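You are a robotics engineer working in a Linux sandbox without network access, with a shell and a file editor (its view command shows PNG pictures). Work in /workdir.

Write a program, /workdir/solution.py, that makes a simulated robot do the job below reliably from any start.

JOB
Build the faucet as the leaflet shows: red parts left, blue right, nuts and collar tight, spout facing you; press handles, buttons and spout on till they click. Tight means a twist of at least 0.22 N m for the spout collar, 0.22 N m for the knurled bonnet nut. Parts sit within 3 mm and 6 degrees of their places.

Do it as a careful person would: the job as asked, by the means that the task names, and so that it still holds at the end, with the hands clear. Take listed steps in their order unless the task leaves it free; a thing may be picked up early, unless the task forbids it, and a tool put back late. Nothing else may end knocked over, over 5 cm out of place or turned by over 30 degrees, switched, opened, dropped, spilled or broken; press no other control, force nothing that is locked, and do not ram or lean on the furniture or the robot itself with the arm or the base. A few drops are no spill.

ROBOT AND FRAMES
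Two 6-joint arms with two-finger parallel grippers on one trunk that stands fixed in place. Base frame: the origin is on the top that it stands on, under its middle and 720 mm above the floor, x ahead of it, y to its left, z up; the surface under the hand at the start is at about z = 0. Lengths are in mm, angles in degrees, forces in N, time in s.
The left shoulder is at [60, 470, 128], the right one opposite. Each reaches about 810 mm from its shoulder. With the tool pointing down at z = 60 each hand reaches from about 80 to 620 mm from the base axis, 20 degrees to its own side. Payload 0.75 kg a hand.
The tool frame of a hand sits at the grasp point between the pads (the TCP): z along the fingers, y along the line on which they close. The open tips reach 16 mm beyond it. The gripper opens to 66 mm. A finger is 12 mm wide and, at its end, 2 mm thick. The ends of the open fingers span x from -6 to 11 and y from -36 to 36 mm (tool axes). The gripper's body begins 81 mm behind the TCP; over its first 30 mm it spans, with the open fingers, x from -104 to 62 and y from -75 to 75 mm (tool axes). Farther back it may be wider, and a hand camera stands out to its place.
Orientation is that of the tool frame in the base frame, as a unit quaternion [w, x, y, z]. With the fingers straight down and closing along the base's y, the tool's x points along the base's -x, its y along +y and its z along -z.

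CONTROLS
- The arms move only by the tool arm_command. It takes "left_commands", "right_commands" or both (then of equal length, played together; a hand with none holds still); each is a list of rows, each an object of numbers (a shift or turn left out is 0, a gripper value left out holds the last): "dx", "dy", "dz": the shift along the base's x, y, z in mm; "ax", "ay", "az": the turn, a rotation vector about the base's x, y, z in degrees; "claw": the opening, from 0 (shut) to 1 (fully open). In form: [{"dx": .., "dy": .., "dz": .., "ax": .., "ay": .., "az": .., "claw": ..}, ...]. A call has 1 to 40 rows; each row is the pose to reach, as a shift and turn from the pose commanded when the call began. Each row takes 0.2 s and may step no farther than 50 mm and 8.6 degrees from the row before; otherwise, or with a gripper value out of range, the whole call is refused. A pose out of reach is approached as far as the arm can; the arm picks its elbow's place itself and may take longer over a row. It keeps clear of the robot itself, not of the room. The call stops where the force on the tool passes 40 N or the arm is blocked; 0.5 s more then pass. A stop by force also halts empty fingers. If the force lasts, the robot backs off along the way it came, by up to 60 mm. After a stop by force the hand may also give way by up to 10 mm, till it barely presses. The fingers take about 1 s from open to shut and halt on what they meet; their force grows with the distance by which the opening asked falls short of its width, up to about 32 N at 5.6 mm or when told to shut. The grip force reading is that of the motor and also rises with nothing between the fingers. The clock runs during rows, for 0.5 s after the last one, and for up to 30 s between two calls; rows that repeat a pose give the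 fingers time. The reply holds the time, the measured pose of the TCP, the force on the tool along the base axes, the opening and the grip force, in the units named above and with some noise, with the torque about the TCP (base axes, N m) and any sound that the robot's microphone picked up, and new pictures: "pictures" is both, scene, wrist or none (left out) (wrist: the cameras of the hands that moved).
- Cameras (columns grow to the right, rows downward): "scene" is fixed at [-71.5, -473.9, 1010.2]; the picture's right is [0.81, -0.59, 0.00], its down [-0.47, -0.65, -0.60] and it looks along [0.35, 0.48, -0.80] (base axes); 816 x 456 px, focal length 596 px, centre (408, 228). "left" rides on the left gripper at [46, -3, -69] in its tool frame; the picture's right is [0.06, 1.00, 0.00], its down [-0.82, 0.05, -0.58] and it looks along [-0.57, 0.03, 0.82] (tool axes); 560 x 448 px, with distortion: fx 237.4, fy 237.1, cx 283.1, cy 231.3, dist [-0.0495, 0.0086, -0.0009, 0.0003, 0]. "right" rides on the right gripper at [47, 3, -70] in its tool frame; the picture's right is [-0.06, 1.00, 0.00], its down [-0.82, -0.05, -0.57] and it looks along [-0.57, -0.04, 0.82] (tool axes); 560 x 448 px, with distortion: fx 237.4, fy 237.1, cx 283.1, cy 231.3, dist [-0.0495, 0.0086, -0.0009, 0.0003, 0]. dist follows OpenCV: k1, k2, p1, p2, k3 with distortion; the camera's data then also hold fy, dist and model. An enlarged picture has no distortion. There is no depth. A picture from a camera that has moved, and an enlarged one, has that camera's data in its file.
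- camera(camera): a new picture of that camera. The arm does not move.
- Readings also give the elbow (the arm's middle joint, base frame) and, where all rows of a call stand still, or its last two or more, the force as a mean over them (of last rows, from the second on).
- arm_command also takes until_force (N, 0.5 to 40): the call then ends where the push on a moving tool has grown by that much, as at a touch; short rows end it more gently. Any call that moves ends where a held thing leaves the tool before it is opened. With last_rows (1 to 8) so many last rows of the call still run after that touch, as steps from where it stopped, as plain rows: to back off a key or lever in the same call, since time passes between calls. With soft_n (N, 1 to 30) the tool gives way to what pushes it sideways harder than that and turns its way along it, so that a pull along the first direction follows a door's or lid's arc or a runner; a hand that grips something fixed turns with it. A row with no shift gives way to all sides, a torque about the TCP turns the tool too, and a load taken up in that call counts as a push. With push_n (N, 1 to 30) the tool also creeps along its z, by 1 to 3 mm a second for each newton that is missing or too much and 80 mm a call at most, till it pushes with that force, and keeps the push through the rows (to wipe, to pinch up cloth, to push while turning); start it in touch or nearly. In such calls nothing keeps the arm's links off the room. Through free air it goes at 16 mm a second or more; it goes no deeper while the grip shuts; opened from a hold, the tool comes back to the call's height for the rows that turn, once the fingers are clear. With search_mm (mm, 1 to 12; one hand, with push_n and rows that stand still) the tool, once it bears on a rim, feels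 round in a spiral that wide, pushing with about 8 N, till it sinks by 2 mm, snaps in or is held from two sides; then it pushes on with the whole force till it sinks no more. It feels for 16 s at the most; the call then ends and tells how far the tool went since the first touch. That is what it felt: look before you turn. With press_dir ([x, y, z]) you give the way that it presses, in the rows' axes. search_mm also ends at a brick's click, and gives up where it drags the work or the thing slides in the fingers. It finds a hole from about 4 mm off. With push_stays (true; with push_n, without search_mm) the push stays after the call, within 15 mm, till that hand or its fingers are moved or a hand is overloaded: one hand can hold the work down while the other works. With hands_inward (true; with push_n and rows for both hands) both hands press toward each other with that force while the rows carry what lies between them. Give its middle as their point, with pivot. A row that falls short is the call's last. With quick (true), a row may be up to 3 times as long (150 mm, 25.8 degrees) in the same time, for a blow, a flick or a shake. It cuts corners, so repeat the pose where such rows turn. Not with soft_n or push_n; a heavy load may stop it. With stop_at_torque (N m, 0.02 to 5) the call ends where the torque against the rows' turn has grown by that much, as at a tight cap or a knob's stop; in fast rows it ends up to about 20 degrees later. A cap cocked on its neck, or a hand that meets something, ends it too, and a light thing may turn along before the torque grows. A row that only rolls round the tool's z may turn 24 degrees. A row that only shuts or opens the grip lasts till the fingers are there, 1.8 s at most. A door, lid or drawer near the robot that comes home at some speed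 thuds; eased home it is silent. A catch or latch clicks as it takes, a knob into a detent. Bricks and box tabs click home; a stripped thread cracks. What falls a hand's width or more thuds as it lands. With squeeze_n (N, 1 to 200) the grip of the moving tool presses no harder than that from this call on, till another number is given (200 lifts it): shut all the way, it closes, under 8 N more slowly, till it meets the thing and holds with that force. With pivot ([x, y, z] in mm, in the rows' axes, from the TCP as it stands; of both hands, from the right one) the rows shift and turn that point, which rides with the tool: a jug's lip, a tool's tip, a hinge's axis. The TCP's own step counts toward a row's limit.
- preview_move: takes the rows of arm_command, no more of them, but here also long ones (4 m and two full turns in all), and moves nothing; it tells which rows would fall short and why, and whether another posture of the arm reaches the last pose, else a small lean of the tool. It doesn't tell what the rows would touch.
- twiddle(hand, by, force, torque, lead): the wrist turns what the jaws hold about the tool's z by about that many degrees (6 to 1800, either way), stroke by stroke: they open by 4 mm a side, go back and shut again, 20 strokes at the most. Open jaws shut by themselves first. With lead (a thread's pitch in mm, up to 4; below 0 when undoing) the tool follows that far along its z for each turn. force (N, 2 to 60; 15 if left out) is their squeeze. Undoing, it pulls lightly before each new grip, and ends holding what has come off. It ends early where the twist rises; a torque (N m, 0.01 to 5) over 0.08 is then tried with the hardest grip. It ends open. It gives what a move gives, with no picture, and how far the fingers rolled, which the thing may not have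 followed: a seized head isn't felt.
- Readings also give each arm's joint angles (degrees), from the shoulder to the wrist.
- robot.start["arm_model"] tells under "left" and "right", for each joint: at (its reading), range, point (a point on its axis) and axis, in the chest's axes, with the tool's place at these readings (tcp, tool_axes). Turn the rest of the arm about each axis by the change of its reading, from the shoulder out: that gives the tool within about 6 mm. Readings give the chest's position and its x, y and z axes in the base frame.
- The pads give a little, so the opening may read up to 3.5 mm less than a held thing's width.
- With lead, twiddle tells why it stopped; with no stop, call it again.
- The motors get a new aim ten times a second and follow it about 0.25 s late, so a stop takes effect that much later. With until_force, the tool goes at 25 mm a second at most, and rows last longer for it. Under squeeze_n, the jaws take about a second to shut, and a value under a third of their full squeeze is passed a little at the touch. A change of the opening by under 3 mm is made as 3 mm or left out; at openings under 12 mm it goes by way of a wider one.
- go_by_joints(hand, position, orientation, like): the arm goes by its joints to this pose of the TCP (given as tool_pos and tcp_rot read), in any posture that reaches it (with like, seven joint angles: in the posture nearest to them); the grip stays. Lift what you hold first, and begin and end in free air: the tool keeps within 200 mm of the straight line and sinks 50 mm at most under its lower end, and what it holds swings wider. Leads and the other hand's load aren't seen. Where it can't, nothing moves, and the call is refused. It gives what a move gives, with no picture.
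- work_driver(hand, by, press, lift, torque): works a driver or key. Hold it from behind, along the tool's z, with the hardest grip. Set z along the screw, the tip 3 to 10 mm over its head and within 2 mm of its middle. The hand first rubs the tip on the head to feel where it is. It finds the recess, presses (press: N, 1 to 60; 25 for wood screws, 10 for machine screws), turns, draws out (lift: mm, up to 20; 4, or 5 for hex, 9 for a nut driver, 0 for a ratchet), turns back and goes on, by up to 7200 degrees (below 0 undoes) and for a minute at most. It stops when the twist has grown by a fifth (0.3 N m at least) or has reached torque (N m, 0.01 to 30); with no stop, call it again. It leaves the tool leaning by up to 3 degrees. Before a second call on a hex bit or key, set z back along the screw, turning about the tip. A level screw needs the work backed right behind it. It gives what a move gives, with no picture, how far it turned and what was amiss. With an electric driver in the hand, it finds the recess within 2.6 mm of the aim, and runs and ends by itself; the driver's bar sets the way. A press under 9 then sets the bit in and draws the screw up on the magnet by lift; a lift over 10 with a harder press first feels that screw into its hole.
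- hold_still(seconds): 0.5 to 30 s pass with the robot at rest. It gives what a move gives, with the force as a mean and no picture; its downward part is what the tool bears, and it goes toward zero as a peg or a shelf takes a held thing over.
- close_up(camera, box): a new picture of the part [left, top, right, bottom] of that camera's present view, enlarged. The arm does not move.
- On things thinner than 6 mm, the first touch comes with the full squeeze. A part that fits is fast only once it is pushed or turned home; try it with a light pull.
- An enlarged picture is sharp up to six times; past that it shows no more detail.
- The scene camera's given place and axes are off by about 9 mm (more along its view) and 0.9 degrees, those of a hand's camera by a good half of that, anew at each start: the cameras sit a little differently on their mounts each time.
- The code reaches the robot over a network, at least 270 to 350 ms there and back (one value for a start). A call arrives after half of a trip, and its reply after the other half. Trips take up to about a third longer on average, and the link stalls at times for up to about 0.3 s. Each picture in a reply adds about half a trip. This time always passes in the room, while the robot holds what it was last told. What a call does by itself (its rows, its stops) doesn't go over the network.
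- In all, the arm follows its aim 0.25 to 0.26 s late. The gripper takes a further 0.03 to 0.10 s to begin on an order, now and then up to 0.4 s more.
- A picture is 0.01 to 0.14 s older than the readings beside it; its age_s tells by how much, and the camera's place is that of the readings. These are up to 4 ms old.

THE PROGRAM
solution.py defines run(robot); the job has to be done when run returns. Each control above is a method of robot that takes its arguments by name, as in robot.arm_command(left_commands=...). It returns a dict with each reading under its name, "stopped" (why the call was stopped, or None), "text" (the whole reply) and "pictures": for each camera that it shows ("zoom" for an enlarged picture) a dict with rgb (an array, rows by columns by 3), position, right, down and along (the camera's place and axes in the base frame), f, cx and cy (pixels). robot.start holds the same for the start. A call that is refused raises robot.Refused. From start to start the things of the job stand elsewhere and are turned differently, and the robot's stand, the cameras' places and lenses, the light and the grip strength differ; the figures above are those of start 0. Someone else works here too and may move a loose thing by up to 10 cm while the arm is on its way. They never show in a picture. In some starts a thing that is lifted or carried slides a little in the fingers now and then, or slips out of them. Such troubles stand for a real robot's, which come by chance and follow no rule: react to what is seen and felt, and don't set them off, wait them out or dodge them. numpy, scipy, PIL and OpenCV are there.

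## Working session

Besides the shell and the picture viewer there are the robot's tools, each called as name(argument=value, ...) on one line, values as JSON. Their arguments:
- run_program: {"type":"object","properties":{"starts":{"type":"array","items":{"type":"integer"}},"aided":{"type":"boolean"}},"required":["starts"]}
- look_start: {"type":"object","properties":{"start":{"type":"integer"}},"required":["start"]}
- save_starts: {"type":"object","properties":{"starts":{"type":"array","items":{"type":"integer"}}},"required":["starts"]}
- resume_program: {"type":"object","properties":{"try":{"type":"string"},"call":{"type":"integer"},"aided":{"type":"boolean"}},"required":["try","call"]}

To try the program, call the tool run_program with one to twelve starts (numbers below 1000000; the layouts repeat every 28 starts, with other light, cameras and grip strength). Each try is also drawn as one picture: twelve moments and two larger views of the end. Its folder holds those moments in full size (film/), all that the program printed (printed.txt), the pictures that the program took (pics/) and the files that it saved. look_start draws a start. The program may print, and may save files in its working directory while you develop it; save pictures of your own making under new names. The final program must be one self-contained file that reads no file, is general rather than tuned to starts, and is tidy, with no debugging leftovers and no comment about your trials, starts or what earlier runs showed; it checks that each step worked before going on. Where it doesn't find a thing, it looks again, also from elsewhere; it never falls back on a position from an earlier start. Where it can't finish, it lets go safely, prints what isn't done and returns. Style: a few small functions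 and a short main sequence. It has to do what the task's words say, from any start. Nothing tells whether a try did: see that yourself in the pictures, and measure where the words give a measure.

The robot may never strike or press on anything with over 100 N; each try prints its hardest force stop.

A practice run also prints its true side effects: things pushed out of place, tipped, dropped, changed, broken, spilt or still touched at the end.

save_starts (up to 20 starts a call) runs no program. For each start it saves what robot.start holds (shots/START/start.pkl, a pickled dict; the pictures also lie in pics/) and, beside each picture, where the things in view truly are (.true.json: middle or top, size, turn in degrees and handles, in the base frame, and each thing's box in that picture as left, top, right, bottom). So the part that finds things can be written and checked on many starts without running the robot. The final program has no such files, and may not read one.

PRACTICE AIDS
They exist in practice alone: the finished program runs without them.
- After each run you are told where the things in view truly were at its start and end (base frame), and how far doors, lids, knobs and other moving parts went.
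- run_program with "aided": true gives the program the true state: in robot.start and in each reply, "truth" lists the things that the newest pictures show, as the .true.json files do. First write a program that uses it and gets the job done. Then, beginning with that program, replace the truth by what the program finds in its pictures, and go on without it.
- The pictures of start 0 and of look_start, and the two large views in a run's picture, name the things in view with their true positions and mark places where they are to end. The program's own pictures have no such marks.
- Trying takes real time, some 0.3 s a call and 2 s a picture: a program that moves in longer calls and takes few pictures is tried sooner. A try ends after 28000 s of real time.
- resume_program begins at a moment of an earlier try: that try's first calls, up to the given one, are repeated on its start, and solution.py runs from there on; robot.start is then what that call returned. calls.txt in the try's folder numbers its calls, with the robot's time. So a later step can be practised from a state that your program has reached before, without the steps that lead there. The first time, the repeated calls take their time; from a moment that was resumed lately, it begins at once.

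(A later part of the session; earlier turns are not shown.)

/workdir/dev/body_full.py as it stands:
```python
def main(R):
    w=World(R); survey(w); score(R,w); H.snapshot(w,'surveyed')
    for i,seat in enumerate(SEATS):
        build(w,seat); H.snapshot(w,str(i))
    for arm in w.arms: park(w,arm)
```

```bash
cd /workdir; cat /tmp/bash_jobs.1000/0f7577e4f6b4/stdout | tail -50; cat /tmp/bash_jobs.1000/0f7577e4f6b4/stderr | tail; cp dev/body_full.py /tmp/body.py; wc -l dev/src/*; cat dev/inhand2.py
```

```text
('A', 0) 75 fail 0 {}
('A', 1) 96 fail 8 {'cartridge': 5, 'spout': 3}
('A', 2) 66 fail 7 {'cartridge': 5, 'button': 1, 'handle': 1}
('A3', 0) 75 fail 0 {}
('A3', 1) 96 fail 6 {'spout': 1, 'cartridge': 5}
('A3', 2) 66 fail 6 {'cartridge': 4, 'button': 1, 'handle': 1}
('B', 0) 75 fail 0 {}
('B', 1) 96 fail 3 {'cartridge': 3}
('B', 2) 66 fail 1 {'button': 1}
('B3', 0) 75 fail 0 {}
('B3', 1) 96 fail 3 {'cartridge': 3}
('B3', 2) 66 fail 0 {}
('C', 0) 75 fail 0 {}
('C', 1) 96 fail 3 {'cartridge': 3}
('C', 2) 66 fail 4 {'cartridge': 1, 'button': 2, 'handle': 1}
('C3', 0) 75 fail 0 {}
('C3', 1) 96 fail 3 {'cartridge': 3}
('C3', 2) 66 fail 4 {'cartridge': 1, 'button': 2, 'handle': 1}
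Counter({'B': 282.7417302131653, 'B3': 277.3846001625061, 'C': 187.38144207000732, 'C3': 185.10232496261597, 'A': 111.32766795158386, 'A3': 111.06607675552368})

real	9m50.565s
user	18m1.066s
sys	0m56.430s
  109 dev/src/a_geo.py
  217 dev/src/b_view.py
  163 dev/src/c_parts.py
  227 dev/src/d_arm.py
  113 dev/src/e_world.py
   71 dev/src/f_calib.py
  174 dev/src/g_find.py
  146 dev/src/h_plan.py
  181 dev/src/i_handle.py
  194 dev/src/j_build.py
 1595 total
from inhand import *
import collections
BASE=[0.0]
def seek2(view, model, frame, spread, rounds=5, count=1500):
    random = np.random.default_rng(0)
    mean, cover = np.zeros(6), np.diag(np.square(spread) + 1e-6)
    for _ in range(rounds):
        rows, pixels, normals = view.trace(model, frame @ pose(mean[:3], mean[3:]))
        steps = random.multivariate_normal(mean, cover, count)
        turns = Rotation.from_rotvec(steps[:, 3:], degrees=True).as_matrix()
        spots = view.project(carry(frame, rows[:, :3] @ turns.transpose(0, 2, 1) + steps[:, None, :3]))
        gap = np.clip(np.median(spots.std(0)) / 5, 1.5, 5 * view.grain)
        rgb = cv2.GaussianBlur(view.rgb, (0, 0), gap / 2)
        inner, outer = spots - gap * normals, spots + gap * normals
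        values = contrast(sample(rgb, inner) - sample(rgb, outer), rows[:, 6:9])
        seen = sample(view.free, inner) * sample(view.free, outer)
        order = np.argsort(-((np.clip(values, -1, 1)-BASE[0]) * seen).sum(1))
        best = steps[order[:count // 100]]
        mean, cover = best[:3].mean(0), 0.5 * np.cov(best.T) + 0.12 * cover
    return frame @ pose(best[0, :3], best[0, 3:])
def loc(v,kind,o,guess,spread):
    model=placed(kind.edges,inv(o)); g=guess@o; found=seek2(v,model,g,spread)
    f=max((Fit(v,model,s,np.add(spread,0.01),r) for s,r in ((g,(3,2,2)),(found,(4,3,2)),(found,(10,6,4,3,2)))),key=lambda f:f.score); f.pose=f.pose@inv(o); return f
def sp(kind,slide,swing,z=None): return slide,0.7,z or slide,0.2,swing,{15:0,90:1.5,360:0.1}[kind.period]
def A(v,kind,o,g):
    fits=[loc(v,kind,o,g,sp(kind,1.5,1.5))]
    if fits[0].share<0.5: fits.append(loc(v,kind,o,g,sp(kind,6,14)))
    return fits[-1] if fits[-1].score>1.3*fits[0].score else fits[0]
def B(v,kind,o,g):
    fits=[loc(v,kind,o,g,sp(kind,1.5,1.5))]
    if fits[0].share<0.55:
        for z,s in((-5,0),(-10,0),(0,6),(0,-6),(0,12),(0,-12)): fits.append(loc(v,kind,o,g@o@pose((0,0,z),(0,s,0))@inv(o),sp(kind,1.5,2,2)))
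    b=max(fits,key=lambda f:f.score); return b if b.score>1.2*fits[0].score else fits[0]
def C(v,kind,o,g):
    fits=[loc(v,kind,o,g,sp(kind,1.5,1.5))]
    if fits[0].share<0.55:
        for a in((1.5,1.5,6),(2,7,2),(3,7,5)): fits.append(loc(v,kind,o,g,sp(kind,*a)))
    b=max(fits,key=lambda f:f.score); return b if b.score>1.2*fits[0].score else fits[0]
rng=np.random.default_rng(1); S=collections.defaultdict(list); T=collections.defaultdict(float)
for run in sys.argv[1:]:
    for m,kind,k,bad,ch in cases(run):
        best=max(m['fits'],key=lambda f:f[3]*f[4]); true=best[2]
        if tilt(true)>30 or bad or best[3]<0.5 or rng.random()<0.3: continue
        v=getview(run,m); o=pads_of(m,kind,true)
        mode=rng.integers(3); d=[(rng.normal()*.5,0,0,0),(rng.normal(),rng.uniform(3,12),rng.normal(),0),(rng.normal()*1.5,rng.uniform(0,3),rng.uniform(4,12)*rng.choice((-1,1)),0)][mode]
        if kind.name.endswith('button'): d=(d[0],min(d[1],5),d[2])
        g=true@o@pose((d[0],0,d[1]),(0,d[2],0))@inv(o)
        for name,fn,base in(('A',A,0),('B',B,0),('C',C,0),('A3',A,.35),('B3',B,.35),('C3',C,.35)):
            BASE[0]=base; t=time.time(); f=fn(v,kind,o,g); T[name]+=time.time()-t; e=difference(f.pose,true)
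            S[name,int(mode)].append((kind.name.split()[-1],norm(e[:2])<2.5 and abs(e[2])<3.5))
pickle.dump((dict(S),dict(T)),open('/tmp/ih2_%s.pkl'%sys.argv[1].replace(':','_'),'wb'))
```

```bash
cd /workdir; cat dev/src/a_geo.py dev/src/b_view.py
```

```text
"""Builds the two-handle faucet of the leaflet with both arms. Lengths are in mm, angles in degrees.

Each arm calibrates itself on pictures of the base slab. The hand cameras then find the parts, and
every part is measured before it is gripped, again in the fingers, and once more where it was put.
"""
import contextlib
import functools
import itertools
from dataclasses import dataclass

import cv2
import numpy as np
from scipy.ndimage import gaussian_filter1d
from scipy.optimize import least_squares
from scipy.spatial import cKDTree
from scipy.spatial.transform import Rotation


class Trouble(Exception):
    """A step did not work."""


class Lost(Trouble):
    """A thing is not where it was thought to be."""

    def __init__(self, thing, what):
        super().__init__(f'the {thing.kind.name} {what}')
        self.thing = thing


# ---------------------------------------------------------------- poses (4 x 4)

inv, norm = np.linalg.inv, np.linalg.norm


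def pose(place=(0, 0, 0), turn=(0, 0, 0)):
    result = np.eye(4)
    result[:3, :3] = cv2.Rodrigues(np.radians(np.array(turn, float)))[0]
    result[:3, 3] = place
    return result


def about(axis, angle):
    return pose(turn=np.eye(3)['xyz'.index(axis)] * angle)


def raised(frame, height):
    return pose((0, 0, height)) @ frame


def swivelled(frame, angle):
    """A pose turned about the upright through its origin."""
    return moved(frame, np.array([0, 0, 0, 0, 0, angle]))


def carry(frame, points):
    return np.asarray(points, float) @ frame[:3, :3].T + frame[:3, 3]


def difference(goal, start):
    """The shift and the rotation vector, in base axes, that lead from one pose to another."""
    turn = Rotation.from_matrix(goal[:3, :3] @ start[:3, :3].T).as_rotvec(degrees=True)
    return np.r_[goal[:3, 3] - start[:3, 3], turn]


def moved(frame, step):
    result = pose(turn=step[3:]) @ frame
    result[:3, 3] = frame[:3, 3] + step[:3]
    return result


def strides(goal, start, shift, turn):
    """How many steps of at most a shift and a turn lie between two poses."""
    step = difference(goal, start)
    return int(max(norm(step[:3]) / shift, norm(step[3:]) / turn)) + 1


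def heading(vector):
    return np.degrees(np.arctan2(vector[1], vector[0]))


def tilt(frame):
    return np.degrees(np.arccos(np.clip(frame[2, 2], -1, 1)))


def wrap(angle, period=360):
    return (angle + period / 2) % period - period / 2


def grid(*axes):
    return np.stack(np.meshgrid(*axes, indexing='ij'), -1).reshape(-1, len(axes))


def box(low, high, step=8):
    """Points on the faces of a box."""
    points = grid(*(np.linspace(a, b, int((b - a) / step) + 2) for a, b in zip(low, high)))
    return points[((points == low) | (points == high)).any(1)]


def circle(radius, height, count=24):
    angle = np.arange(count) * 2 * np.pi / count
    return np.c_[radius * np.cos(angle), radius * np.sin(angle), np.full(count, height)]


def tube(radius, foot, top):
    """Points on a closed cylinder."""
    levels = [(radius, z) for z in np.linspace(foot, top, int((top - foot) / 8) + 2)]
    levels += [(r, top) for r in np.arange(2, radius, 8)]
    return np.vstack([circle(r, z, int(r * 0.8) + 4) for r, z in levels])


# ---------------------------------------------------------------- pictures and edge models

# A tint weighs red, green and blue so that a clear edge makes a step of about one, higher inside.
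# Polished parts mirror what is round them, so any change of colour counts as their edge.
ANY = np.zeros(3)
LIGHT = np.array([1, 1, 1]) / 120
YELLOW = np.array([1, 1, 0]) / 80
COOL = np.array([-1, 0, 1]) / 20
CHROME = np.array([0, 0, 1]) / 35
RED = np.array([1, -0.8, -0.2]) / 35
BLUE = np.array([-1, 0, 1]) / 45
UP = np.array([0, 0, 1.0])


def edges(points, tangents, tint, facing=UP):
    """Rows of point, tangent (inside on its left), tint and the side from which it can be seen."""
    return np.hstack([np.broadcast_to(a, np.shape(points)) for a in (points, tangents, tint, facing)])


def line(start, end, tint, count, facing=UP):
    start, end = np.array(start, float), np.array(end, float)
    points = start + np.outer(np.arange(count) + 0.5, end - start) / count
    return edges(points, (end - start) / norm(end - start), tint, facing)


def ring(radius, height, tint, x=0, y=0, count=36):
    points = circle(radius, height, count)
    return edges(points + (x, y, 0), np.cross(UP, points) / radius, tint)


def frame_of(x, y, half_x, half_y, tint, step, height=0):
    """The four sides of a level rectangle."""
    corners = np.array([(1, -1), (1, 1), (-1, 1), (-1, -1), (1, -1)]) * (half_x, half_y) + (x, y)
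    return np.vstack([line((*a, height), (*b, height), tint, int(norm(b - a) / step))
                      for a, b in zip(corners, corners[1:])])


def unit(vectors):
    return vectors / (norm(vectors, axis=-1, keepdims=True) + 1e-9)


class Lathe:
    """The edge model of a turned part, from the corners (radius, height) of its section, counterclockwise."""

    def __init__(self, *corners, grooves=(), upto=np.inf):
        self.corners, self.grooves, self.upto = np.array(corners, float), grooves, upto
        self.solid = np.zeros((320, 120), np.uint8)
        cv2.fillPoly(self.solid, [np.round(self.corners * 4).astype(np.int32) + (0, 2)], 1)
        self.solid = cv2.erode(self.solid, np.ones((3, 3)))

    def __call__(self, eye):
        sides = np.roll(self.corners, -1, 0) - self.corners
        normals = unit(sides[:, ::-1] * (1, -1))
        rows = [ring(radius, height, ANY) for radius, height in self.grooves]
        for (radius, height), side, before, after in zip(self.corners, sides, np.roll(normals, 1, 0), normals):
            rim = ring(radius + 1e-3, height, ANY, count=int(14 + 2 * radius))
            sight = np.c_[unit(rim[:, :2]) @ eye[:2] - radius, eye[2] - rim[:, 2]]
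            first, second = sight @ before > 0, sight @ after > 0
            rows.append(rim[(radius > 0) & ((first != second) | first & (before @ after < 0.8))])
            reach = radius - after[1] * (eye[2] - height) / max(after[0], 1e-6)
            for sign in (1, -1) if after[0] > 0 and abs(reach) < 0.9 * norm(eye[:2]) and norm(side) > 2 else ():
                turn = about('z', heading(eye) + sign * np.degrees(np.arccos(reach / norm(eye[:2]))))
                ends = carry(turn, [(radius, 0, height), (radius + side[0], 0, height + side[1])])
                rows.append(line(*ends, ANY, int(norm(side) / 2.5) + 1))
        rows = np.vstack(rows) * (np.arange(12) < 9)
        return rows[~self.hides(rows[:, :3], eye) & (rows[:, 2] < self.upto)]

    def hides(self, points, eye):
        probes = points[:, None] + unit(eye - points)[:, None] * np.arange(1, 70, 1.5)[:, None]
        cells = np.stack([norm(probes[..., :2], axis=2), probes[..., 2]], -1) * 4 + (0, 2)
        return sample(self.solid, cells).any(1)


def pipe(axis, radius, eye):
    """The outline of a bent tube from points along its middle."""
    tangents = unit(np.gradient(axis, axis=0))
    across = unit(np.cross(tangents, eye - axis))
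    return np.vstack([edges(axis + side * across, tangents, ANY, 0) for side in (radius, -radius)])


def placed(model, frame):
    """An edge model moved to a pose."""
    def rows_from(eye):
        rows = model(carry(inv(frame), eye))
        turn = frame[:3, :3].T
        return np.hstack([carry(frame, rows[:, :3]), rows[:, 3:6] @ turn, rows[:, 6:9], rows[:, 9:] @ turn])
    return rows_from


class View:
    """A picture without distortion, with the pose of its camera and what the fingers leave free."""

    def __init__(self, picture, eye):
        self.eye = eye
        self.focus = np.array([picture['f'], picture.get('fy', picture['f'])])
        self.centre = np.array([picture['cx'], picture['cy']]) - 0.5
        rgb = np.ascontiguousarray(picture['rgb'])
        if 'dist' in picture:
            matrix = np.r_[np.c_[np.diag(self.focus), self.centre], [[0, 0, 1]]]
            rgb = cv2.undistort(rgb, matrix, np.array(picture['dist'], float))
        self.rgb = rgb.astype(np.float32)
        self.free = np.ones(rgb.shape[:2], np.uint8)
        self.grain = min(np.sqrt(picture['f'] / 237), 2)

    def project(self, points):
        local = (points - self.eye[:3, 3]) @ self.eye[:3, :3]
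        return local[..., :2] / np.maximum(local[..., 2:], 3) * self.focus + self.centre

    def cast(self, pixels, height):
        rays = np.c_[(pixels - self.centre) / self.focus, np.ones(len(pixels))] @ self.eye[:3, :3].T
        return self.eye[:3, 3] + rays * (height - self.eye[2, 3]) / np.minimum(rays[:, 2:], -0.05)

    def cover(self, points):
        cv2.fillPoly(self.free, [self.project(points).astype(np.int32)], 0)

    def shadow(self, clouds):
        """The pixels that some things take up."""
        mask, points = np.zeros_like(self.free), np.vstack(clouds)
        for pixel, depth in zip(self.project(points).astype(int).tolist(), carry(inv(self.eye), points)[:, 2]):
            if depth > 40:
                cv2.circle(mask, pixel, int(8 * self.focus[0] / depth) + 1, 1, -1)
        return mask > 0

    def trace(self, model, frame):
        """The edges of a model that face the camera, their pixels and their outward normals."""
        rows = model(carry(inv(frame), self.eye[:3, 3]))
        sight = carry(inv(frame), self.eye[:3, 3]) - rows[:, :3]
        rows = rows[(sight * rows[:, 9:]).sum(1) >= 0]
        pixels = self.project(carry(frame, rows[:, :3]))
        along = self.project(carry(frame, rows[:, :3] + 0.1 * rows[:, 3:6])) - pixels
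        normals = along[:, ::-1] * (-1, 1) / (norm(along, axis=1, keepdims=True) + 1e-9)
        return rows, pixels, normals


def sample(image, pixels):
    pixels = np.clip(pixels, -9, 9999).astype(np.float32)
    return cv2.remap(image, pixels[..., 0], pixels[..., 1], cv2.INTER_LINEAR)


def contrast(steps, tints):
    """How well some steps of colour suit the tints of their edges."""
    return (steps * tints).sum(-1) + ~tints.any(-1) * norm(steps, axis=-1) / 45


def seek(view, model, frame, spread, rounds=5, count=1500):
    """The pose near frame, within a spread along and about its own axes, with the best contrast."""
    random = np.random.default_rng(0)
    mean, cover = np.zeros(6), np.diag(np.square(spread) + 1e-6)
    for _ in range(rounds):
        rows, pixels, normals = view.trace(model, frame @ pose(mean[:3], mean[3:]))
        steps = random.multivariate_normal(mean, cover, count)
        turns = Rotation.from_rotvec(steps[:, 3:], degrees=True).as_matrix()
        spots = view.project(carry(frame, rows[:, :3] @ turns.transpose(0, 2, 1) + steps[:, None, :3]))
        gap = np.clip(np.median(spots.std(0)) / 5, 1.5, 5 * view.grain)
        rgb = cv2.GaussianBlur(view.rgb, (0, 0), gap / 2)
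        inner, outer = spots - gap * normals, spots + gap * normals
        values = contrast(sample(rgb, inner) - sample(rgb, outer), rows[:, 6:9])
        seen = sample(view.free, inner) * sample(view.free, outer)
        order = np.argsort(-(np.clip(values, -1, 1) * seen).sum(1))
        best = steps[order[:count // 100]]
        mean, cover = best[:3].mean(0), 0.5 * np.cov(best.T) + 0.12 * cover
    return frame @ pose(best[0, :3], best[0, 3:])


def find_edges(view, rows, pixels, normals, reach):
    """How far along its normal each edge lies in the picture, whether it is clear, and in view."""
    offsets = np.arange(-reach - 3, reach + 3.1, 0.5)
    spots = pixels[:, None] + normals[:, None] * offsets[:, None] * view.grain
    values = sum(sample(view.rgb, spots + normals[:, None, ::-1] * (-aside, aside) * view.grain) for aside in (-1, 0, 1))
    slope = contrast(-gaussian_filter1d(values / 3, 2, axis=1, order=1), rows[:, None, 6:9])
    free = sample(view.free, spots).astype(np.float32)
    free = cv2.erode(free, np.ones((1, 9), np.uint8))
    peak = 6 + np.argmax((slope * free * (1 - 0.5 * (offsets / reach) ** 2))[:, 6:-6], 1)
    left, top, right = (slope[np.arange(len(peak)), peak + i] for i in (-1, 0, 1))
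    fraction = np.clip((left - right) / np.minimum(left - 2 * top + right, -1e-9) / 2, -1, 1)
    seen = free[:, len(offsets) // 2] > 0
    return offsets[peak] + fraction / 2, seen & (top > 0.04) & (top >= np.maximum(left, right)), seen


class Fit:
    """A model's pose fitted to the edges in a view, starting within a spread of a guess."""

    def __init__(self, view, model, guess, spread, reaches=(10, 6, 4, 3, 2)):
        prior, step = np.diag(1 / np.square(spread)), np.zeros(6)
        self.pose, self.share, self.count, self.weight = guess, 0, 0, prior
        for reach in reaches:
            rows, pixels, normals = view.trace(model, self.pose)
            offsets, clear, seen = find_edges(view, rows, pixels, normals, reach)
            if clear.sum() < 8:
                self.share = self.count = 0
                return
            nudged = [self.pose @ pose(d[:3], d[3:]) for d in np.eye(6) * 0.01]
            slopes = np.array([((view.project(carry(f, rows[:, :3])) - pixels) * normals).sum(1)
                               for f in nudged]).T * 100 / view.grain
            change = np.zeros(6)
            for scale in np.array([1, 0.5, 0.3, 0.25, 0.25]) * reach:
                trust = clear / (1 + ((offsets - slopes @ change) / scale) ** 2) / 1.5
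                self.weight = slopes.T * trust @ slopes
                change = np.linalg.solve(self.weight + prior, slopes.T * trust @ offsets - prior @ step)
            step += change
            self.pose = self.pose @ pose(change[:3], change[3:])
        self.count = (clear & (abs(offsets - slopes @ change) < 1)).sum()
        self.share = self.count / max(seen.sum(), len(rows) / 3)

    @property
    def score(self):
        return self.count * self.share


def locate(view, model, guess, spread, rounds=5):
    """The best of some fits within a spread of a guess."""
    found = seek(view, model, guess, spread, rounds)
    starts = (guess, (3, 2, 2)), (found, (4, 3, 2)), (found, (10, 6, 4, 3, 2))
    return max((Fit(view, model, start, np.add(spread, 0.01), reaches) for start, reaches in starts),
               key=lambda fit: fit.count)
```

```bash
cd /workdir; cat dev/src/c_parts.py dev/src/d_arm.py dev/src/e_world.py
```

```text
# ---------------------------------------------------------------- the things

SLAB_HEIGHT, SIDE = 50, 100
SLAB_EDGES = np.vstack([
    frame_of(-46, SIDE, 8.35, 20.35, RED, 3), frame_of(-46, -SIDE, 8.35, 20.35, BLUE, 3),
    ring(10.8, 27, -YELLOW, y=SIDE), ring(8.85, 40, -YELLOW), ring(10.8, 27, -YELLOW, y=-SIDE)])
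LABELS = np.vstack([box((-55, y - 21, -1), (-37, y + 21, 0)) for y in (-SIDE, SIDE)])
SLAB_RIM = frame_of(0, 0, 59.5, 169.2, COOL, 9)
SLAB_RIM[:, 9:] = np.cross(UP, SLAB_RIM[:, 3:6])
SLAB_CLOUD = np.vstack([box((-60, -170, -30), (60, 170, 0), 5), tube(15, 0, 40)]
                       + [box((-80, y - 20, -SLAB_HEIGHT), (80, y + 20, -29), 5) for y in (-140, 140)]
                       + [tube(15, 0, 27) + (0, y, 0) for y in (-SIDE, SIDE)])


def slab_edges(eye):
    return np.vstack([SLAB_EDGES, SLAB_RIM])


def plate_edges(eye):
    """The plate's x axis points to its square end."""
    round_end = ring(27.4, 12, CHROME, x=-107, count=72)[20:53]
    corners = ring(11.4, 12, CHROME, x=123, y=16, count=40)[1:10], ring(11.4, 12, CHROME, x=123, y=-16, count=40)[31:]
    sides = [line((-105 * s, -27.4 * s, 12), (105 * s, -27.4 * s, 12), CHROME, 24) for s in (1, -1)]
    holes = [ring(15.7, 12, -CHROME, x=x, count=24) for x in (-SIDE, 0, SIDE)]
    return np.vstack([round_end, *corners, *sides, *holes, line((134.4, -15, 12), (134.4, 15, 12), CHROME, 6)])


COLLAR_EDGES = Lathe((14.7, 0), (20.5, 0), (20.5, 28), (14.7, 28))
NUT_EDGES = Lathe((14.5, 0), (18.6, 0), (18.4, 19), (8.9, 19), (8.9, 14.6), (14.5, 14.6))
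DOME_EDGES = Lathe((19, 0), (24.8, 0), (24.4, 20), (23.5, 24.5), (21.3, 28.5), (17.7, 31), (12, 32), (9.2, 32),
                   (9.2, 27.5), (15, 25), (19, 18))
CARTRIDGE_EDGES = Lathe((0, 0), (9.2, 0), (10.2, 1), (10.2, 25.8), (8.45, 25.8), (8.45, 39.4), (5.85, 39.4),
                        (5.85, 64.5), (4.75, 66), (0, 66), grooves=((10.2, 5), (10.2, 19)))
BUTTON_EDGES = Lathe((0, 0), (6, 0), (6, 7.4), (10.55, 7.4), (10.55, 15.8), (7, 17.5), (0, 18.5))
HUB_EDGES = Lathe((0, 0), (12.6, 0), (12, 34), (6.5, 34), (6.5, 26), (0, 26))


def handle_edges(eye):
    rows = np.vstack([pipe(carry(about('z', angle), grid(x, [0], [26])), radius, eye) for angle in (0, 90, 180, 270)
                      for x, radius in (((14, 16, 18, 20), 4.2), ((23.5, 25, 26.5), 5.9))])
    return np.vstack([HUB_EDGES(eye), rows[~HUB_EDGES.hides(rows[:, :3], eye)]])


def spout_axis(step):
    """The middle line of the spout, from the top of its sleeve to its outlet, which lies toward x."""
    arc, riser = np.arange(0, np.pi + 0.15, step / 55), np.arange(78, 154, step)
    x, z = np.r_[0 * riser, 55 - 55 * np.cos(arc)], np.r_[riser, 154.5 + 55 * np.sin(arc)]
    return np.c_[x, 0 * x, z]


SLEEVE_EDGES = Lathe((0, 29.5), (13.8, 29.5), (13.8, 69.5), (9, 79), (0, 79), upto=74)
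OUTLET_EDGES = placed(Lathe((0, 0), (10.5, 0), (10.5, 16.5), (8.9, 16.5), (8.9, 30), (0, 30), upto=17), pose((110, 0, 126)))


def spout_edges(eye):
    rows, middle = np.vstack([SLEEVE_EDGES(eye), OUTLET_EDGES(eye), pipe(spout_axis(4), 8.9, eye)]), spout_axis(4) - eye
    sights = rows[:, :3] - eye
    along = unit(sights) @ middle.T
    behind = (norm(middle, axis=1) ** 2 - along ** 2 < 8 ** 2) & (along < norm(sights, axis=1, keepdims=True) - 10)
    return rows[~behind.any(1)]


def block_edges(eye):
    holes = [ring(radius, 22, -LIGHT, x, y, 12) for x, radius in ((-86, 10.5), (-23, 6)) for y in (-27.5, 27.5)]
    return np.vstack([frame_of(-55.5, 0, 54, 49.5, LIGHT, 8, 22), frame_of(82, 0, 26, 49.5, LIGHT, 8, 39), *holes])


def leaflet_edges(eye):
    corners = (134, 210, 265), (0, 210, 0), (0, -210, 0), (134, -210, 265)
    return np.vstack([line(a, b, COOL, 30, (-1, 0, 0.5)) for a, b in zip(corners, corners[1:])])


@dataclass(eq=False)
class Kind:
    name: str
    colour: str
    mark: float             # height at which that shows
    cloud: np.ndarray
    edges: object
    grip: tuple = ()        # height for the middle of the pads, and the opening that is read there
    waist: tuple = ()       # the same for turning it over
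    rests: tuple = (0,)     # leans of its axis at which it can rest
    offset: float = 3.5     # of its axis along the tool's x
    spins: tuple = (0,)     # turns of the hand about its axis that suit it
    period: int = 15        # the least turn about its axis that makes no difference
    sunk: float = 0         # how deep it stands in its holder

    @property
    def height(self):
        return self.cloud[:, 2].max()

    @property
    def round(self):
        return self.period < 90

    def rest(self, frame):
        return min(self.rests, key=lambda lean: abs(lean - tilt(frame)))

    def middle(self, frame):
        """The point about which it turns on a level top."""
        return carry(frame, (0, 0, self.height / 2 * (self.rest(frame) > 0)))

    def resting(self, place, bearing=0, lean=0):
        """Its pose on a level top, with its middle over a place."""
        frame = about('z', bearing) @ about('y', lean) @ about('z', self.spins[0] * (lean > 0))
        return pose(place - np.r_[self.middle(frame)[:2], carry(frame, self.cloud)[:, 2].min()]) @ frame


def cartridge(colour):
    return Kind(f'{colour} cartridge', colour, 14, np.vstack([tube(10, 0, 39), tube(6, 39, 66)]), CARTRIDGE_EDGES,
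                (52, 10.5), (19, 19.4), (0, 90))


def button(colour):
    return Kind(f'{colour} button', colour, 14, np.vstack([tube(6, 0, 7), tube(10.5, 7, 18.5)]), BUTTON_EDGES,
                (18, 19.3), (11, 19.3), (0, 90, 180))


PLATE = Kind('deck plate', 'grey', 12, box((-135, -28, 0), (135, 28, 12)), plate_edges, (11, 55.2), spins=(0, 180), period=360)
COLLAR = Kind('collar', 'grey', 26, tube(21, 0, 28), COLLAR_EDGES, (16, 40.3), (14, 40.3), (0, 90), 0)
NUT = Kind('nut', 'brass', 14, tube(19, 0, 19), NUT_EDGES, (13, 36.3), (9.5, 36.3), (0, 90, 180), 0)
DOME = Kind('dome', 'grey', 27, tube(24.5, 0, 32), DOME_EDGES, (12, 48.1), (13, 48.1), (0, 90, 180))
HANDLE_CLOUD = np.vstack([tube(12.5, 0, 34), box((-29, -5, 21), (29, 5, 31)), box((-5, -29, 21), (5, 29, 31))])
HANDLE = Kind('handle', 'grey', 28, HANDLE_CLOUD, handle_edges, (30, 26.3), (26, 30), (0, 67, 180), 4, (45,), 90)
RED_CARTRIDGE, BLUE_CARTRIDGE = cartridge('red'), cartridge('blue')
RED_BUTTON, BLUE_BUTTON = button('red'), button('blue')
SPOUT_CLOUD = np.vstack([tube(8, 0, 29), tube(14, 29, 72), tube(10.5, 126, 143) + (110, 0, 0)]
                        + [spout_axis(7) + 9 * side for side in np.r_[np.eye(3), -np.eye(3)]])
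SPOUT = Kind('spout', '', 0, SPOUT_CLOUD, spout_edges, (150, 17), period=360, sunk=29)
BLOCK_CLOUD = np.vstack([box((-110, -50, 0), (-2, 50, 22)), box((-2, -50, 0), (56, 50, 12)), box((56, -50, 0), (108, 50, 39))])
BLOCK = Kind('block', 'pale', 25, BLOCK_CLOUD, block_edges, period=360)
LEAFLET_CLOUD = np.array([(x + (134 - x) * z / 265, y, z) for x, y, z in grid((0, 193), range(-210, 211, 10), range(0, 271, 9))])
LEAFLET = Kind('leaflet', '', 0, LEAFLET_CLOUD, leaflet_edges)
SOCKET = pose((83, 0, 10), (0, 0, -90)) @ about('y', 2)
KIT = (BLOCK, PLATE, RED_CARTRIDGE, BLUE_CARTRIDGE, RED_BUTTON, BLUE_BUTTON, NUT, NUT, COLLAR, DOME, DOME, HANDLE, HANDLE)


@dataclass(eq=False)
class Thing:
    kind: Kind
    pose: np.ndarray
    share: float = 1        # of its edges that were seen when it was found
    fitted: bool = False
    turned: float = 0       # how far it has been screwed on

    def cloud(self):
        return carry(self.pose, self.kind.cloud)


def fit_thing(view, kind, frame, spread, origin=np.eye(4)):
    """Fits a thing's pose. The spread is along and about the axes of origin, which is given in the thing's frame."""
    fit = locate(view, placed(kind.edges, inv(origin)), frame @ origin, spread)
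    fit.pose = fit.pose @ inv(origin)
    return fit


def fit_resting(view, kind, frame, shift, rise=0.5):
    """Fits a thing that may have slid and turned on a level top."""
    lying = 0 < kind.rest(frame) < 180
    turn = shift * (3.5 if lying or kind is HANDLE else 0 if kind.round else 0.05 if kind is SPOUT else 0.4)
    return fit_thing(view, kind, frame, (shift, shift, rise, 0.3, 0.3, turn), inv(frame) @ pose(kind.middle(frame)))


# ---------------------------------------------------------------- the arms

DOWN = about('y', 180)
UPPER_ARM, FOREARM, WRIST = np.array([60.0, 0, 300]), 300, 200
LOWEST, HIGHEST = np.array([-170, -98, 35, -165, 8, -168]), np.array([170, 66, 172, 165, 121, 168])
FULL_OPENING, TIP, HARDEST = 66, 16, 200
FINGER_OUTLINE = np.array([(-2, -0.5, 17), (10, -0.5, 17), (10, 2, 17), (12.5, 14, -4), (15, 23, -21), (18, 37, -32),
                           (16, 42, -40), (9, 42, -48), (-8, 58, -61), (-28, 58, -66), (-28, 5, -66)])
FINGER = np.vstack([grid(np.linspace(-2 - 26 * t, 10 + 18 * t, 3 + int(4 * t)),
                         np.linspace(0, 3 + 30 * min(1.5 * t, 1), 2 + int(3 * t)), [TIP - 80 * t])
                    for t in np.linspace(0, 1, 11)])
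HAND = np.vstack([box((-36, -76, -112), (32, 76, -80), 14), box((-105, -26, -142), (-30, 26, -98), 14),
                  box((40, -12, -95), (66, 12, -58), 12), box((-32, -32, -230), (32, 32, -112), 22)])
ELBOW = grid((-30, 80), (-35, 35), (240, 325))
# How far off the readings may be: joint zeros, droop under gravity, camera mount, shoulder place.
ERROR_SPREAD = np.r_[1, 1, 1, 2.5, 2.5, 2.5, 0.01, 0.3, 0.3, 0.3, 0.3, 0.01, 6, 6, 6, 0.5, 0.5, 0.5, 1.5, 1.5, 1]


def forward(joints):
    """The tool's pose from the shoulder."""
    forearm = about('z', joints[0]) @ about('y', joints[1] + joints[2])
    tool = forearm @ about('z', joints[3]) @ about('y', joints[4]) @ about('z', joints[5])
    tool[:3, 3] = elbow(joints) + FOREARM * forearm[:3, 2] + WRIST * tool[:3, 2]
    return tool


def elbow(joints):
    return carry(about('z', joints[0]) @ about('y', joints[1]), UPPER_ARM)


def backward(tool):
    """The joint angles, elbow up, for a pose from the shoulder."""
    wrist = tool[:3, 3] - WRIST * tool[:3, 2]
    span, upper = norm(wrist), norm(UPPER_ARM)
    lean, up, down = np.degrees(np.arccos(np.clip(
        [wrist[2] / span, (upper ** 2 + span ** 2 - FOREARM ** 2) / (2 * upper * span),
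         (FOREARM ** 2 + span ** 2 - upper ** 2) / (2 * FOREARM * span)], -1, 1)))
    shoulder = lean - up - heading(UPPER_ARM[::-2])
    rest = about('y', -lean - down) @ about('z', -heading(wrist)) @ tool
    return np.array([heading(wrist), shoulder, lean + down - shoulder, heading(rest[:2, 2]), tilt(rest),
                     heading(rest[2, :2] * (-1, 1))])


def droop(joints):
    q = np.radians(joints)
    pitch = q[1] + q[2]
    return np.sin([0, q[1], pitch, q[3], pitch + q[4], 0])


def play(joints):
    """How far each joint trails its command by friction, which at the shoulder grows with the reach."""
    return np.array([0.08, 0.15 + norm(forward(joints)[:2, 3]) / 680, 0.42, 0.15, 0.15, 0.12])


def sag(joints):
    """How far each joint's command lies above where the arm's weight leaves it."""
    return np.array([0, -norm(forward(joints)[:2, 3]) / 430, -0.3, 0, -0.15, 0])


def finger_edges(opening):
    strokes = (((11.6, 13.5, -4), (10.7, 1.6, 9.3), 14), ((8.4, 0, TIP), (0.5, 0, TIP), 6),
               ((-2.55, 0.27, 13), (-17.5, 4.3, -30), 20))
    rows = []
    for (start, end, count), side in itertools.product(strokes, (1, -1)):
        ends = (np.array([start, end]) + (0, opening / 2, 0)) * (1, side, 1)
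        rows.append(line(*ends[::side], -LIGHT, count, facing=0))
    return np.vstack(rows)


class Link:
    """The robot's controls, keeping the newest readings and counting the clicks heard."""

    def __init__(self, robot):
        self.robot, self.readings, self.clicks = robot, robot.start, 0

    def __call__(self, control, **arguments):
        try:
            reply = getattr(self.robot, control)(**arguments)
        except self.robot.Refused as refusal:
            raise Trouble(f'{control} was refused: {refusal}') from None
        if 'left_tool_pos' in reply:
            self.readings = reply
        self.clicks += 'snap' in str(reply.get('heard'))
        return reply


class Arm:
    """One arm with its camera. Poses are true ones, as far as the calibration in `error` knows."""

    def __init__(self, link, side):
        self.link, self.side, self.sign = link, side, 1 if side == 'left' else -1
        self.shoulder = np.add(link.readings['arm_model'][side]['point'][1], link.readings['chest position'])
        self.error = np.zeros(len(ERROR_SPREAD))
        self.sightings, self.tried = [], []
        self.slack = np.zeros(6)
        self.load = self.hold = self.grip = self.origin = self.free_level = None
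        self.lens = {key: link.readings['pictures'][side][key] for key in ('f', 'cx', 'cy')}

    def reading(self, name):
        return np.array(self.link.readings[f'{self.side}_{name}'])

    def joints(self):
        """The joint angles as read, sharpened by the finer reading of the tool's place."""
        angles = np.delete(self.reading('joint angles'), 2)
        angles[[0, 3, 5]] *= -self.sign
        tool = forward(angles)
        tool[:3, 3] = self.reading('tool_pos') - self.shoulder
        return angles + wrap(backward(tool) - angles)

    def tool(self, joints=None, error=None):
        joints = self.joints() if joints is None else joints
        error = self.error if error is None else error
        return pose(self.shoulder + error[18:]) @ forward(joints + error[:6] + error[6:12] * droop(joints))

    def mount(self, error=None):
        error = self.error if error is None else error
        usual = pose((47, -3 * self.sign, -70), (-1.05 * self.sign, -35.1, -3.35 * self.sign))
        return moved(usual @ about('z', 90), error[12:18])

    def joints_for(self, tool):
        joints = backward(pose(-self.shoulder - self.error[18:]) @ tool)
        return joints - self.error[:6] - self.error[6:12] * droop(joints)

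    def reaches(self, tool):
        joints = self.joints_for(tool)
        return (joints > LOWEST).all() and (joints < HIGHEST).all()

    def load_pose(self):
        return self.tool() @ self.hold

    def opening(self):
        return float(self.reading('grip_width'))

    def feels(self, grip):
        """Whether the shut fingers have something between them that is as wide as the grip expects."""
        return abs(self.opening() - grip.width) < 4.5 and self.reading('grasp_force') > 8

    def body(self, tool, opening):
        """Points on the fingers, the hand, the forearm and the elbow."""
        finger, joints = FINGER + (0, opening / 2, 0), self.joints_for(tool)
        upper = pose(self.shoulder) @ about('z', joints[0]) @ about('y', joints[1])
        forearm = np.linspace(carry(upper, UPPER_ARM), carry(tool, (0, 0, -WRIST)), 12)[2:] - (0, 0, 35)
        return np.vstack([carry(tool, np.vstack([finger, finger * (1, -1, 1), HAND])), forearm, carry(upper, ELBOW)])

    def send(self, steps, opening=None, **options):
        rows = [dict(zip(('dx', 'dy', 'dz', 'ax', 'ay', 'az'), map(float, step))) for step in steps]
        if opening is not None:
            for row in rows:
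                row['claw'] = min(opening / FULL_OPENING, 1.0)
        return self.link('arm_command', **{f'{self.side}_commands': rows}, **options)

    def steer(self, stops, opening=None, **options):
        """Goes through joint angles, a row each, leading every joint by the play that its friction makes."""
        start, slack, lag = self.joints(), self.slack, play(stops[-1])
        aims = [start + sag(start) + slack]
        for before, joints in zip([start, *stops], stops):
            way = np.sign(joints - before)
            slack = np.where(abs(joints - before) > 0.04, way * np.maximum(lag, way * slack), slack)
            aim = joints + sag(joints) + slack
            aims.extend(np.linspace(aims[-1], aim, strides(forward(aim), forward(aims[-1]), 47, 8.2) + 1)[1:])
        reply = self.send([difference(forward(aim), forward(aims[0])) for aim in aims[1:]], opening, **options)
        wound = np.clip(slack + stops[-1] - self.joints(), -lag - 0.6, lag + 0.6)
        idle = np.minimum(abs(self.joints() - start), abs(stops[-1] - start)) < 0.12
        self.slack = np.where(idle, wound, np.clip(slack, -lag, lag)) * (not reply['stopped'])
        return reply

    def roll(self, angle, rest=0, **options):
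        """Turns the wrist alone, and rests for some rows."""
        angles = np.r_[np.linspace(0, angle, int(abs(angle) / 8) + 2)[1:], [angle] * rest]
        return self.steer(self.joints() + np.outer(angles, np.eye(6)[5]), **options)

    def slide(self, goal, pace=10, **options):
        """Goes straight to the goal."""
        start, end = forward(self.joints()), forward(self.joints_for(goal))
        shares = np.linspace(0, 1, strides(end, start, pace, 5) + 1)[1:]
        return self.steer([backward(moved(start, share * difference(end, start))) for share in shares], **options)

    def follow(self, route, pace, opening=None):
        """Goes through a list of joint angles."""
        stops = [self.joints()]
        for goal in route:
            for count in itertools.count(1):
                leg = np.linspace(stops[-1], goal, count + 1)
                tools = [forward(joints) for joints in leg]
                if all(strides(b, a, pace, 6.2) == 1 for a, b in zip(tools, tools[1:])):
                    break
            stops.extend(leg[1:] if abs(goal - leg[0]).max() > 0.01 else [])
        for first in range(1, len(stops), 26):
            reply = self.steer(stops[first:first + 26], opening)
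            if reply['stopped']:
                raise Trouble(f'the {self.side} arm was stopped: {reply["stopped"]}')

    def settle(self, start, goal, tolerance=1.3):
        """Comes to the goal from about the start in equal steps of every joint, so that none of them sticks."""
        joints = self.joints_for(goal)
        lead = self.joints_for(start) - joints
        lead[[0, 3, 5]] = np.where(lead[[0, 3, 5]] < -0.3, -1, 1) * (1.3, 2.0, 1.8)
        for _ in range(3):
            for rest in (1, 0.5, 0):
                self.follow([joints + rest * lead], 20 if rest == 1 else 4)
            if norm((inv(goal) @ self.tool())[:2, 3]) < tolerance:
                break

    def set_opening(self, opening, **options):
        return self.send([np.zeros(6)], opening, **options)

    def view(self, picture, masked=True, joints=None):
        tool = self.tool(joints)
        view = View(picture, tool @ self.mount())
        for side in (1, -1) if masked else ():
            view.cover(carry(tool, (FINGER_OUTLINE + (0, self.opening() / 2, 0)) * (1, side, 1)))
        view.free[-20:] &= 'dist' not in picture
        return view

    def picture(self):
        return self.send([np.zeros(6)], pictures='wrist')['pictures'][self.side]

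    def zoom(self, points, margin=14):
        """An enlarged view of the place where some points are."""
        local = carry(inv(self.tool() @ self.mount()), points)
        pixels = local[:, :2] / np.maximum(local[:, 2:], 3) * self.lens['f'] + (self.lens['cx'], self.lens['cy'])
        half = np.clip((np.ptp(pixels, axis=0) / 2 + margin).dot(np.diag([1, 1.25])).max(), 48, 270) * np.array([1, 0.8])
        middle = np.clip((pixels.min(0) + pixels.max(0)) / 2, half, (560, 448) - half)
        part = [int(v) for v in np.r_[middle - half, middle + half]]
        return self.view(self.link('close_up', camera=self.side, box=part)['pictures']['zoom'])


# ---------------------------------------------------------------- the workplace and ways through it

POST = np.vstack([tube(62, 0, 50), tube(52, 50, 110)] + [tube(32, z, z + 40) - (0.25 * (z - 110), 0, 0) for z in range(110, 600, 40)])
ARM_BASE = np.vstack([tube(102, 0, 20), tube(58, 20, 80), tube(48, 80, 170)])
WALL = grid(np.arange(-100, 760, 12), [0], np.arange(0, 620, 12))
FENCE = grid([745], np.arange(-1000, 900, 12), np.arange(0, 620, 12))
UNKNOWN = grid(np.arange(120, 760, 12), np.arange(-800, 760, 12), [0])


class World:
    """The arms, the slab's pose and the things that have been found."""

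    def __init__(self, robot):
        link = Link(robot)
        self.arms = [Arm(link, 'left'), Arm(link, 'right')]
        self.slab = None
        self.things, self.pictures = [], []
        self.wall = -585        # the table is known to be free this far to the right
        self.ceiling = 268      # the height of what may stand on it unseen
        self.lost_at = None

    def missing(self, wanted=KIT):
        kinds = [thing.kind for thing in self.things]
        return [kind for kind in dict.fromkeys(wanted) if kinds.count(kind) < KIT.count(kind)]

    def add(self, thing):
        """Keeps a find, unless it is known already or surer ones make up the kit. The block comes with the spout."""
        twins = [twin for twin in self.things if twin.kind is thing.kind and not twin.fitted]
        if all(norm(twin.pose[:2, 3] - thing.pose[:2, 3]) > 45 for twin in twins):
            surplus = thing.kind not in self.missing()
            self.things += [thing] + [Thing(SPOUT, thing.pose @ SOCKET)] * (thing.kind is BLOCK and not surplus)
            if surplus:
                self.things.remove(thing if thing.kind is BLOCK else min(twins + [thing], key=lambda twin: twin.share))

    def forget(self, thing):
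        if not thing.fitted:
            self.lost_at = thing.pose[:3, 3]
            self.things = [other for other in self.things if other is not thing and (thing.kind, other.kind) != (SPOUT, BLOCK)]

    def fixtures(self, slab=SLAB_CLOUD):
        clouds = [POST] + [ARM_BASE + arm.shoulder * (1, 1, 0) for arm in self.arms]
        return clouds if self.slab is None else clouds + [carry(self.slab, slab)]

    def obstacles(self, without=()):
        clouds = [FENCE, WALL + (0, self.wall, 0), *self.fixtures()]
        clouds += [thing.cloud() for thing in self.things if thing not in without]
        return cKDTree(np.vstack(clouds + [UNKNOWN + (0, 0, self.ceiling)] * bool(self.ceiling)))


def clearance(obstacles, points, most=40):
    return min(obstacles.query(points, distance_upper_bound=most)[0].min(), most)


def overhead(arm, tool, height):
    """Joint angles that lift the tool to a height, drawn toward the shoulder as far as it has to be."""
    tool = raised(tool, max(height - tool[2, 3], 0))
    inward = (arm.shoulder - tool[:3, 3]) * (1, 1, 0)
    options = np.array([arm.joints_for(pose(share * inward) @ tool) for share in np.arange(0, 0.6, 0.02)])
    allowed = np.clip(options, LOWEST, HIGHEST)
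    return allowed[np.argmin(norm(options - allowed, axis=1) + 0.1 * np.arange(len(options)))]


def fly(world, arm, goal, opening=None):
    """Takes the hand to a pose over the lowest way that is clear."""
    obstacles, start = world.obstacles([arm.load]), arm.tool()
    load = carry(arm.hold, arm.load.kind.cloud) if arm.load else np.zeros((0, 3))

    def room(tool):
        points = np.vstack([arm.body(tool, max(arm.opening(), opening or 0)), carry(tool, load)])
        return min(clearance(obstacles, points), points[:, 2].min())

    ends, choices = np.array([room(start), room(goal)]), []
    for height in (0, 130, 180, 240, 300, 350, 400, 460)[int(norm(difference(goal, start)[:2]) > 60):]:
        route = [arm.joints(), overhead(arm, start, height), overhead(arm, goal, height), arm.joints_for(goal)]
        tools = [arm.tool(joints) for a, b in zip(route, route[1:])
                 for joints in np.linspace(a, b, int(abs(b - a).max() / 3) + 2)]
        away = np.array([[norm(tool[:3, 3] - end[:3, 3]) for end in (start, goal)] for tool in tools])
        needed = np.minimum((ends + away / 4).min(1), 30)
        choices.append((min(room(tool) - need for tool, need in zip(tools, needed)), route))
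        if choices[-1][0] > -4:
            break
    arm.follow(max(choices, key=lambda choice: choice[0])[1][1:], 28 if arm.load else 32, opening)
    if norm(arm.tool()[:3, 3] - goal[:3, 3]) > 14:
        arm.slide(goal)


def park(world, arm):
    home = pose(arm.shoulder * (1, 1, 0) + (280, -20 * arm.sign, 350)) @ DOWN
    fly(world, arm, home)


def travel(world, arm, goal, opening=None):
    for other in world.arms:
        if other is not arm and other.sign * other.tool()[1, 3] < 380:
            park(world, other)
    fly(world, arm, goal, opening)


def viewpoint(world, arm, target, distance, out=0, aside=0, roll=0):
    """A free pose from which the camera has the target above the fingers, near the leans asked for."""
    bearing, obstacles = about('z', heading(target - arm.shoulder)), world.obstacles()
    sight = arm.mount()[:3, 3], np.array([-0.17, 0, 0.985])
    changes = grid(np.arange(-20, 71, 10), (0, -15, 15), (0, -30, 30, -60, 60, -90, 90), (1, 1.2, 1.45, 1.75, 2.1, 2.5))
    for more, side, turn, scale in changes[np.argsort(abs(changes - (0, 0, 0, 1)) @ (1, 1, 0.3, 70))]:
        tool = bearing @ about('y', -out - more + 10) @ about('x', aside + side) @ DOWN @ about('z', roll + turn)
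        tool[:3, 3] = target - carry(tool, sight[0] + sight[1] * distance * scale)
        if arm.reaches(tool) and tool[2, 3] > world.ceiling + 32:
            points = arm.body(tool, FULL_OPENING)
            if clearance(obstacles, points) > 28 and points[:, 2].min() > 30:
                return tool
    raise Trouble(f'no place to look from at {np.round(target)}')
```

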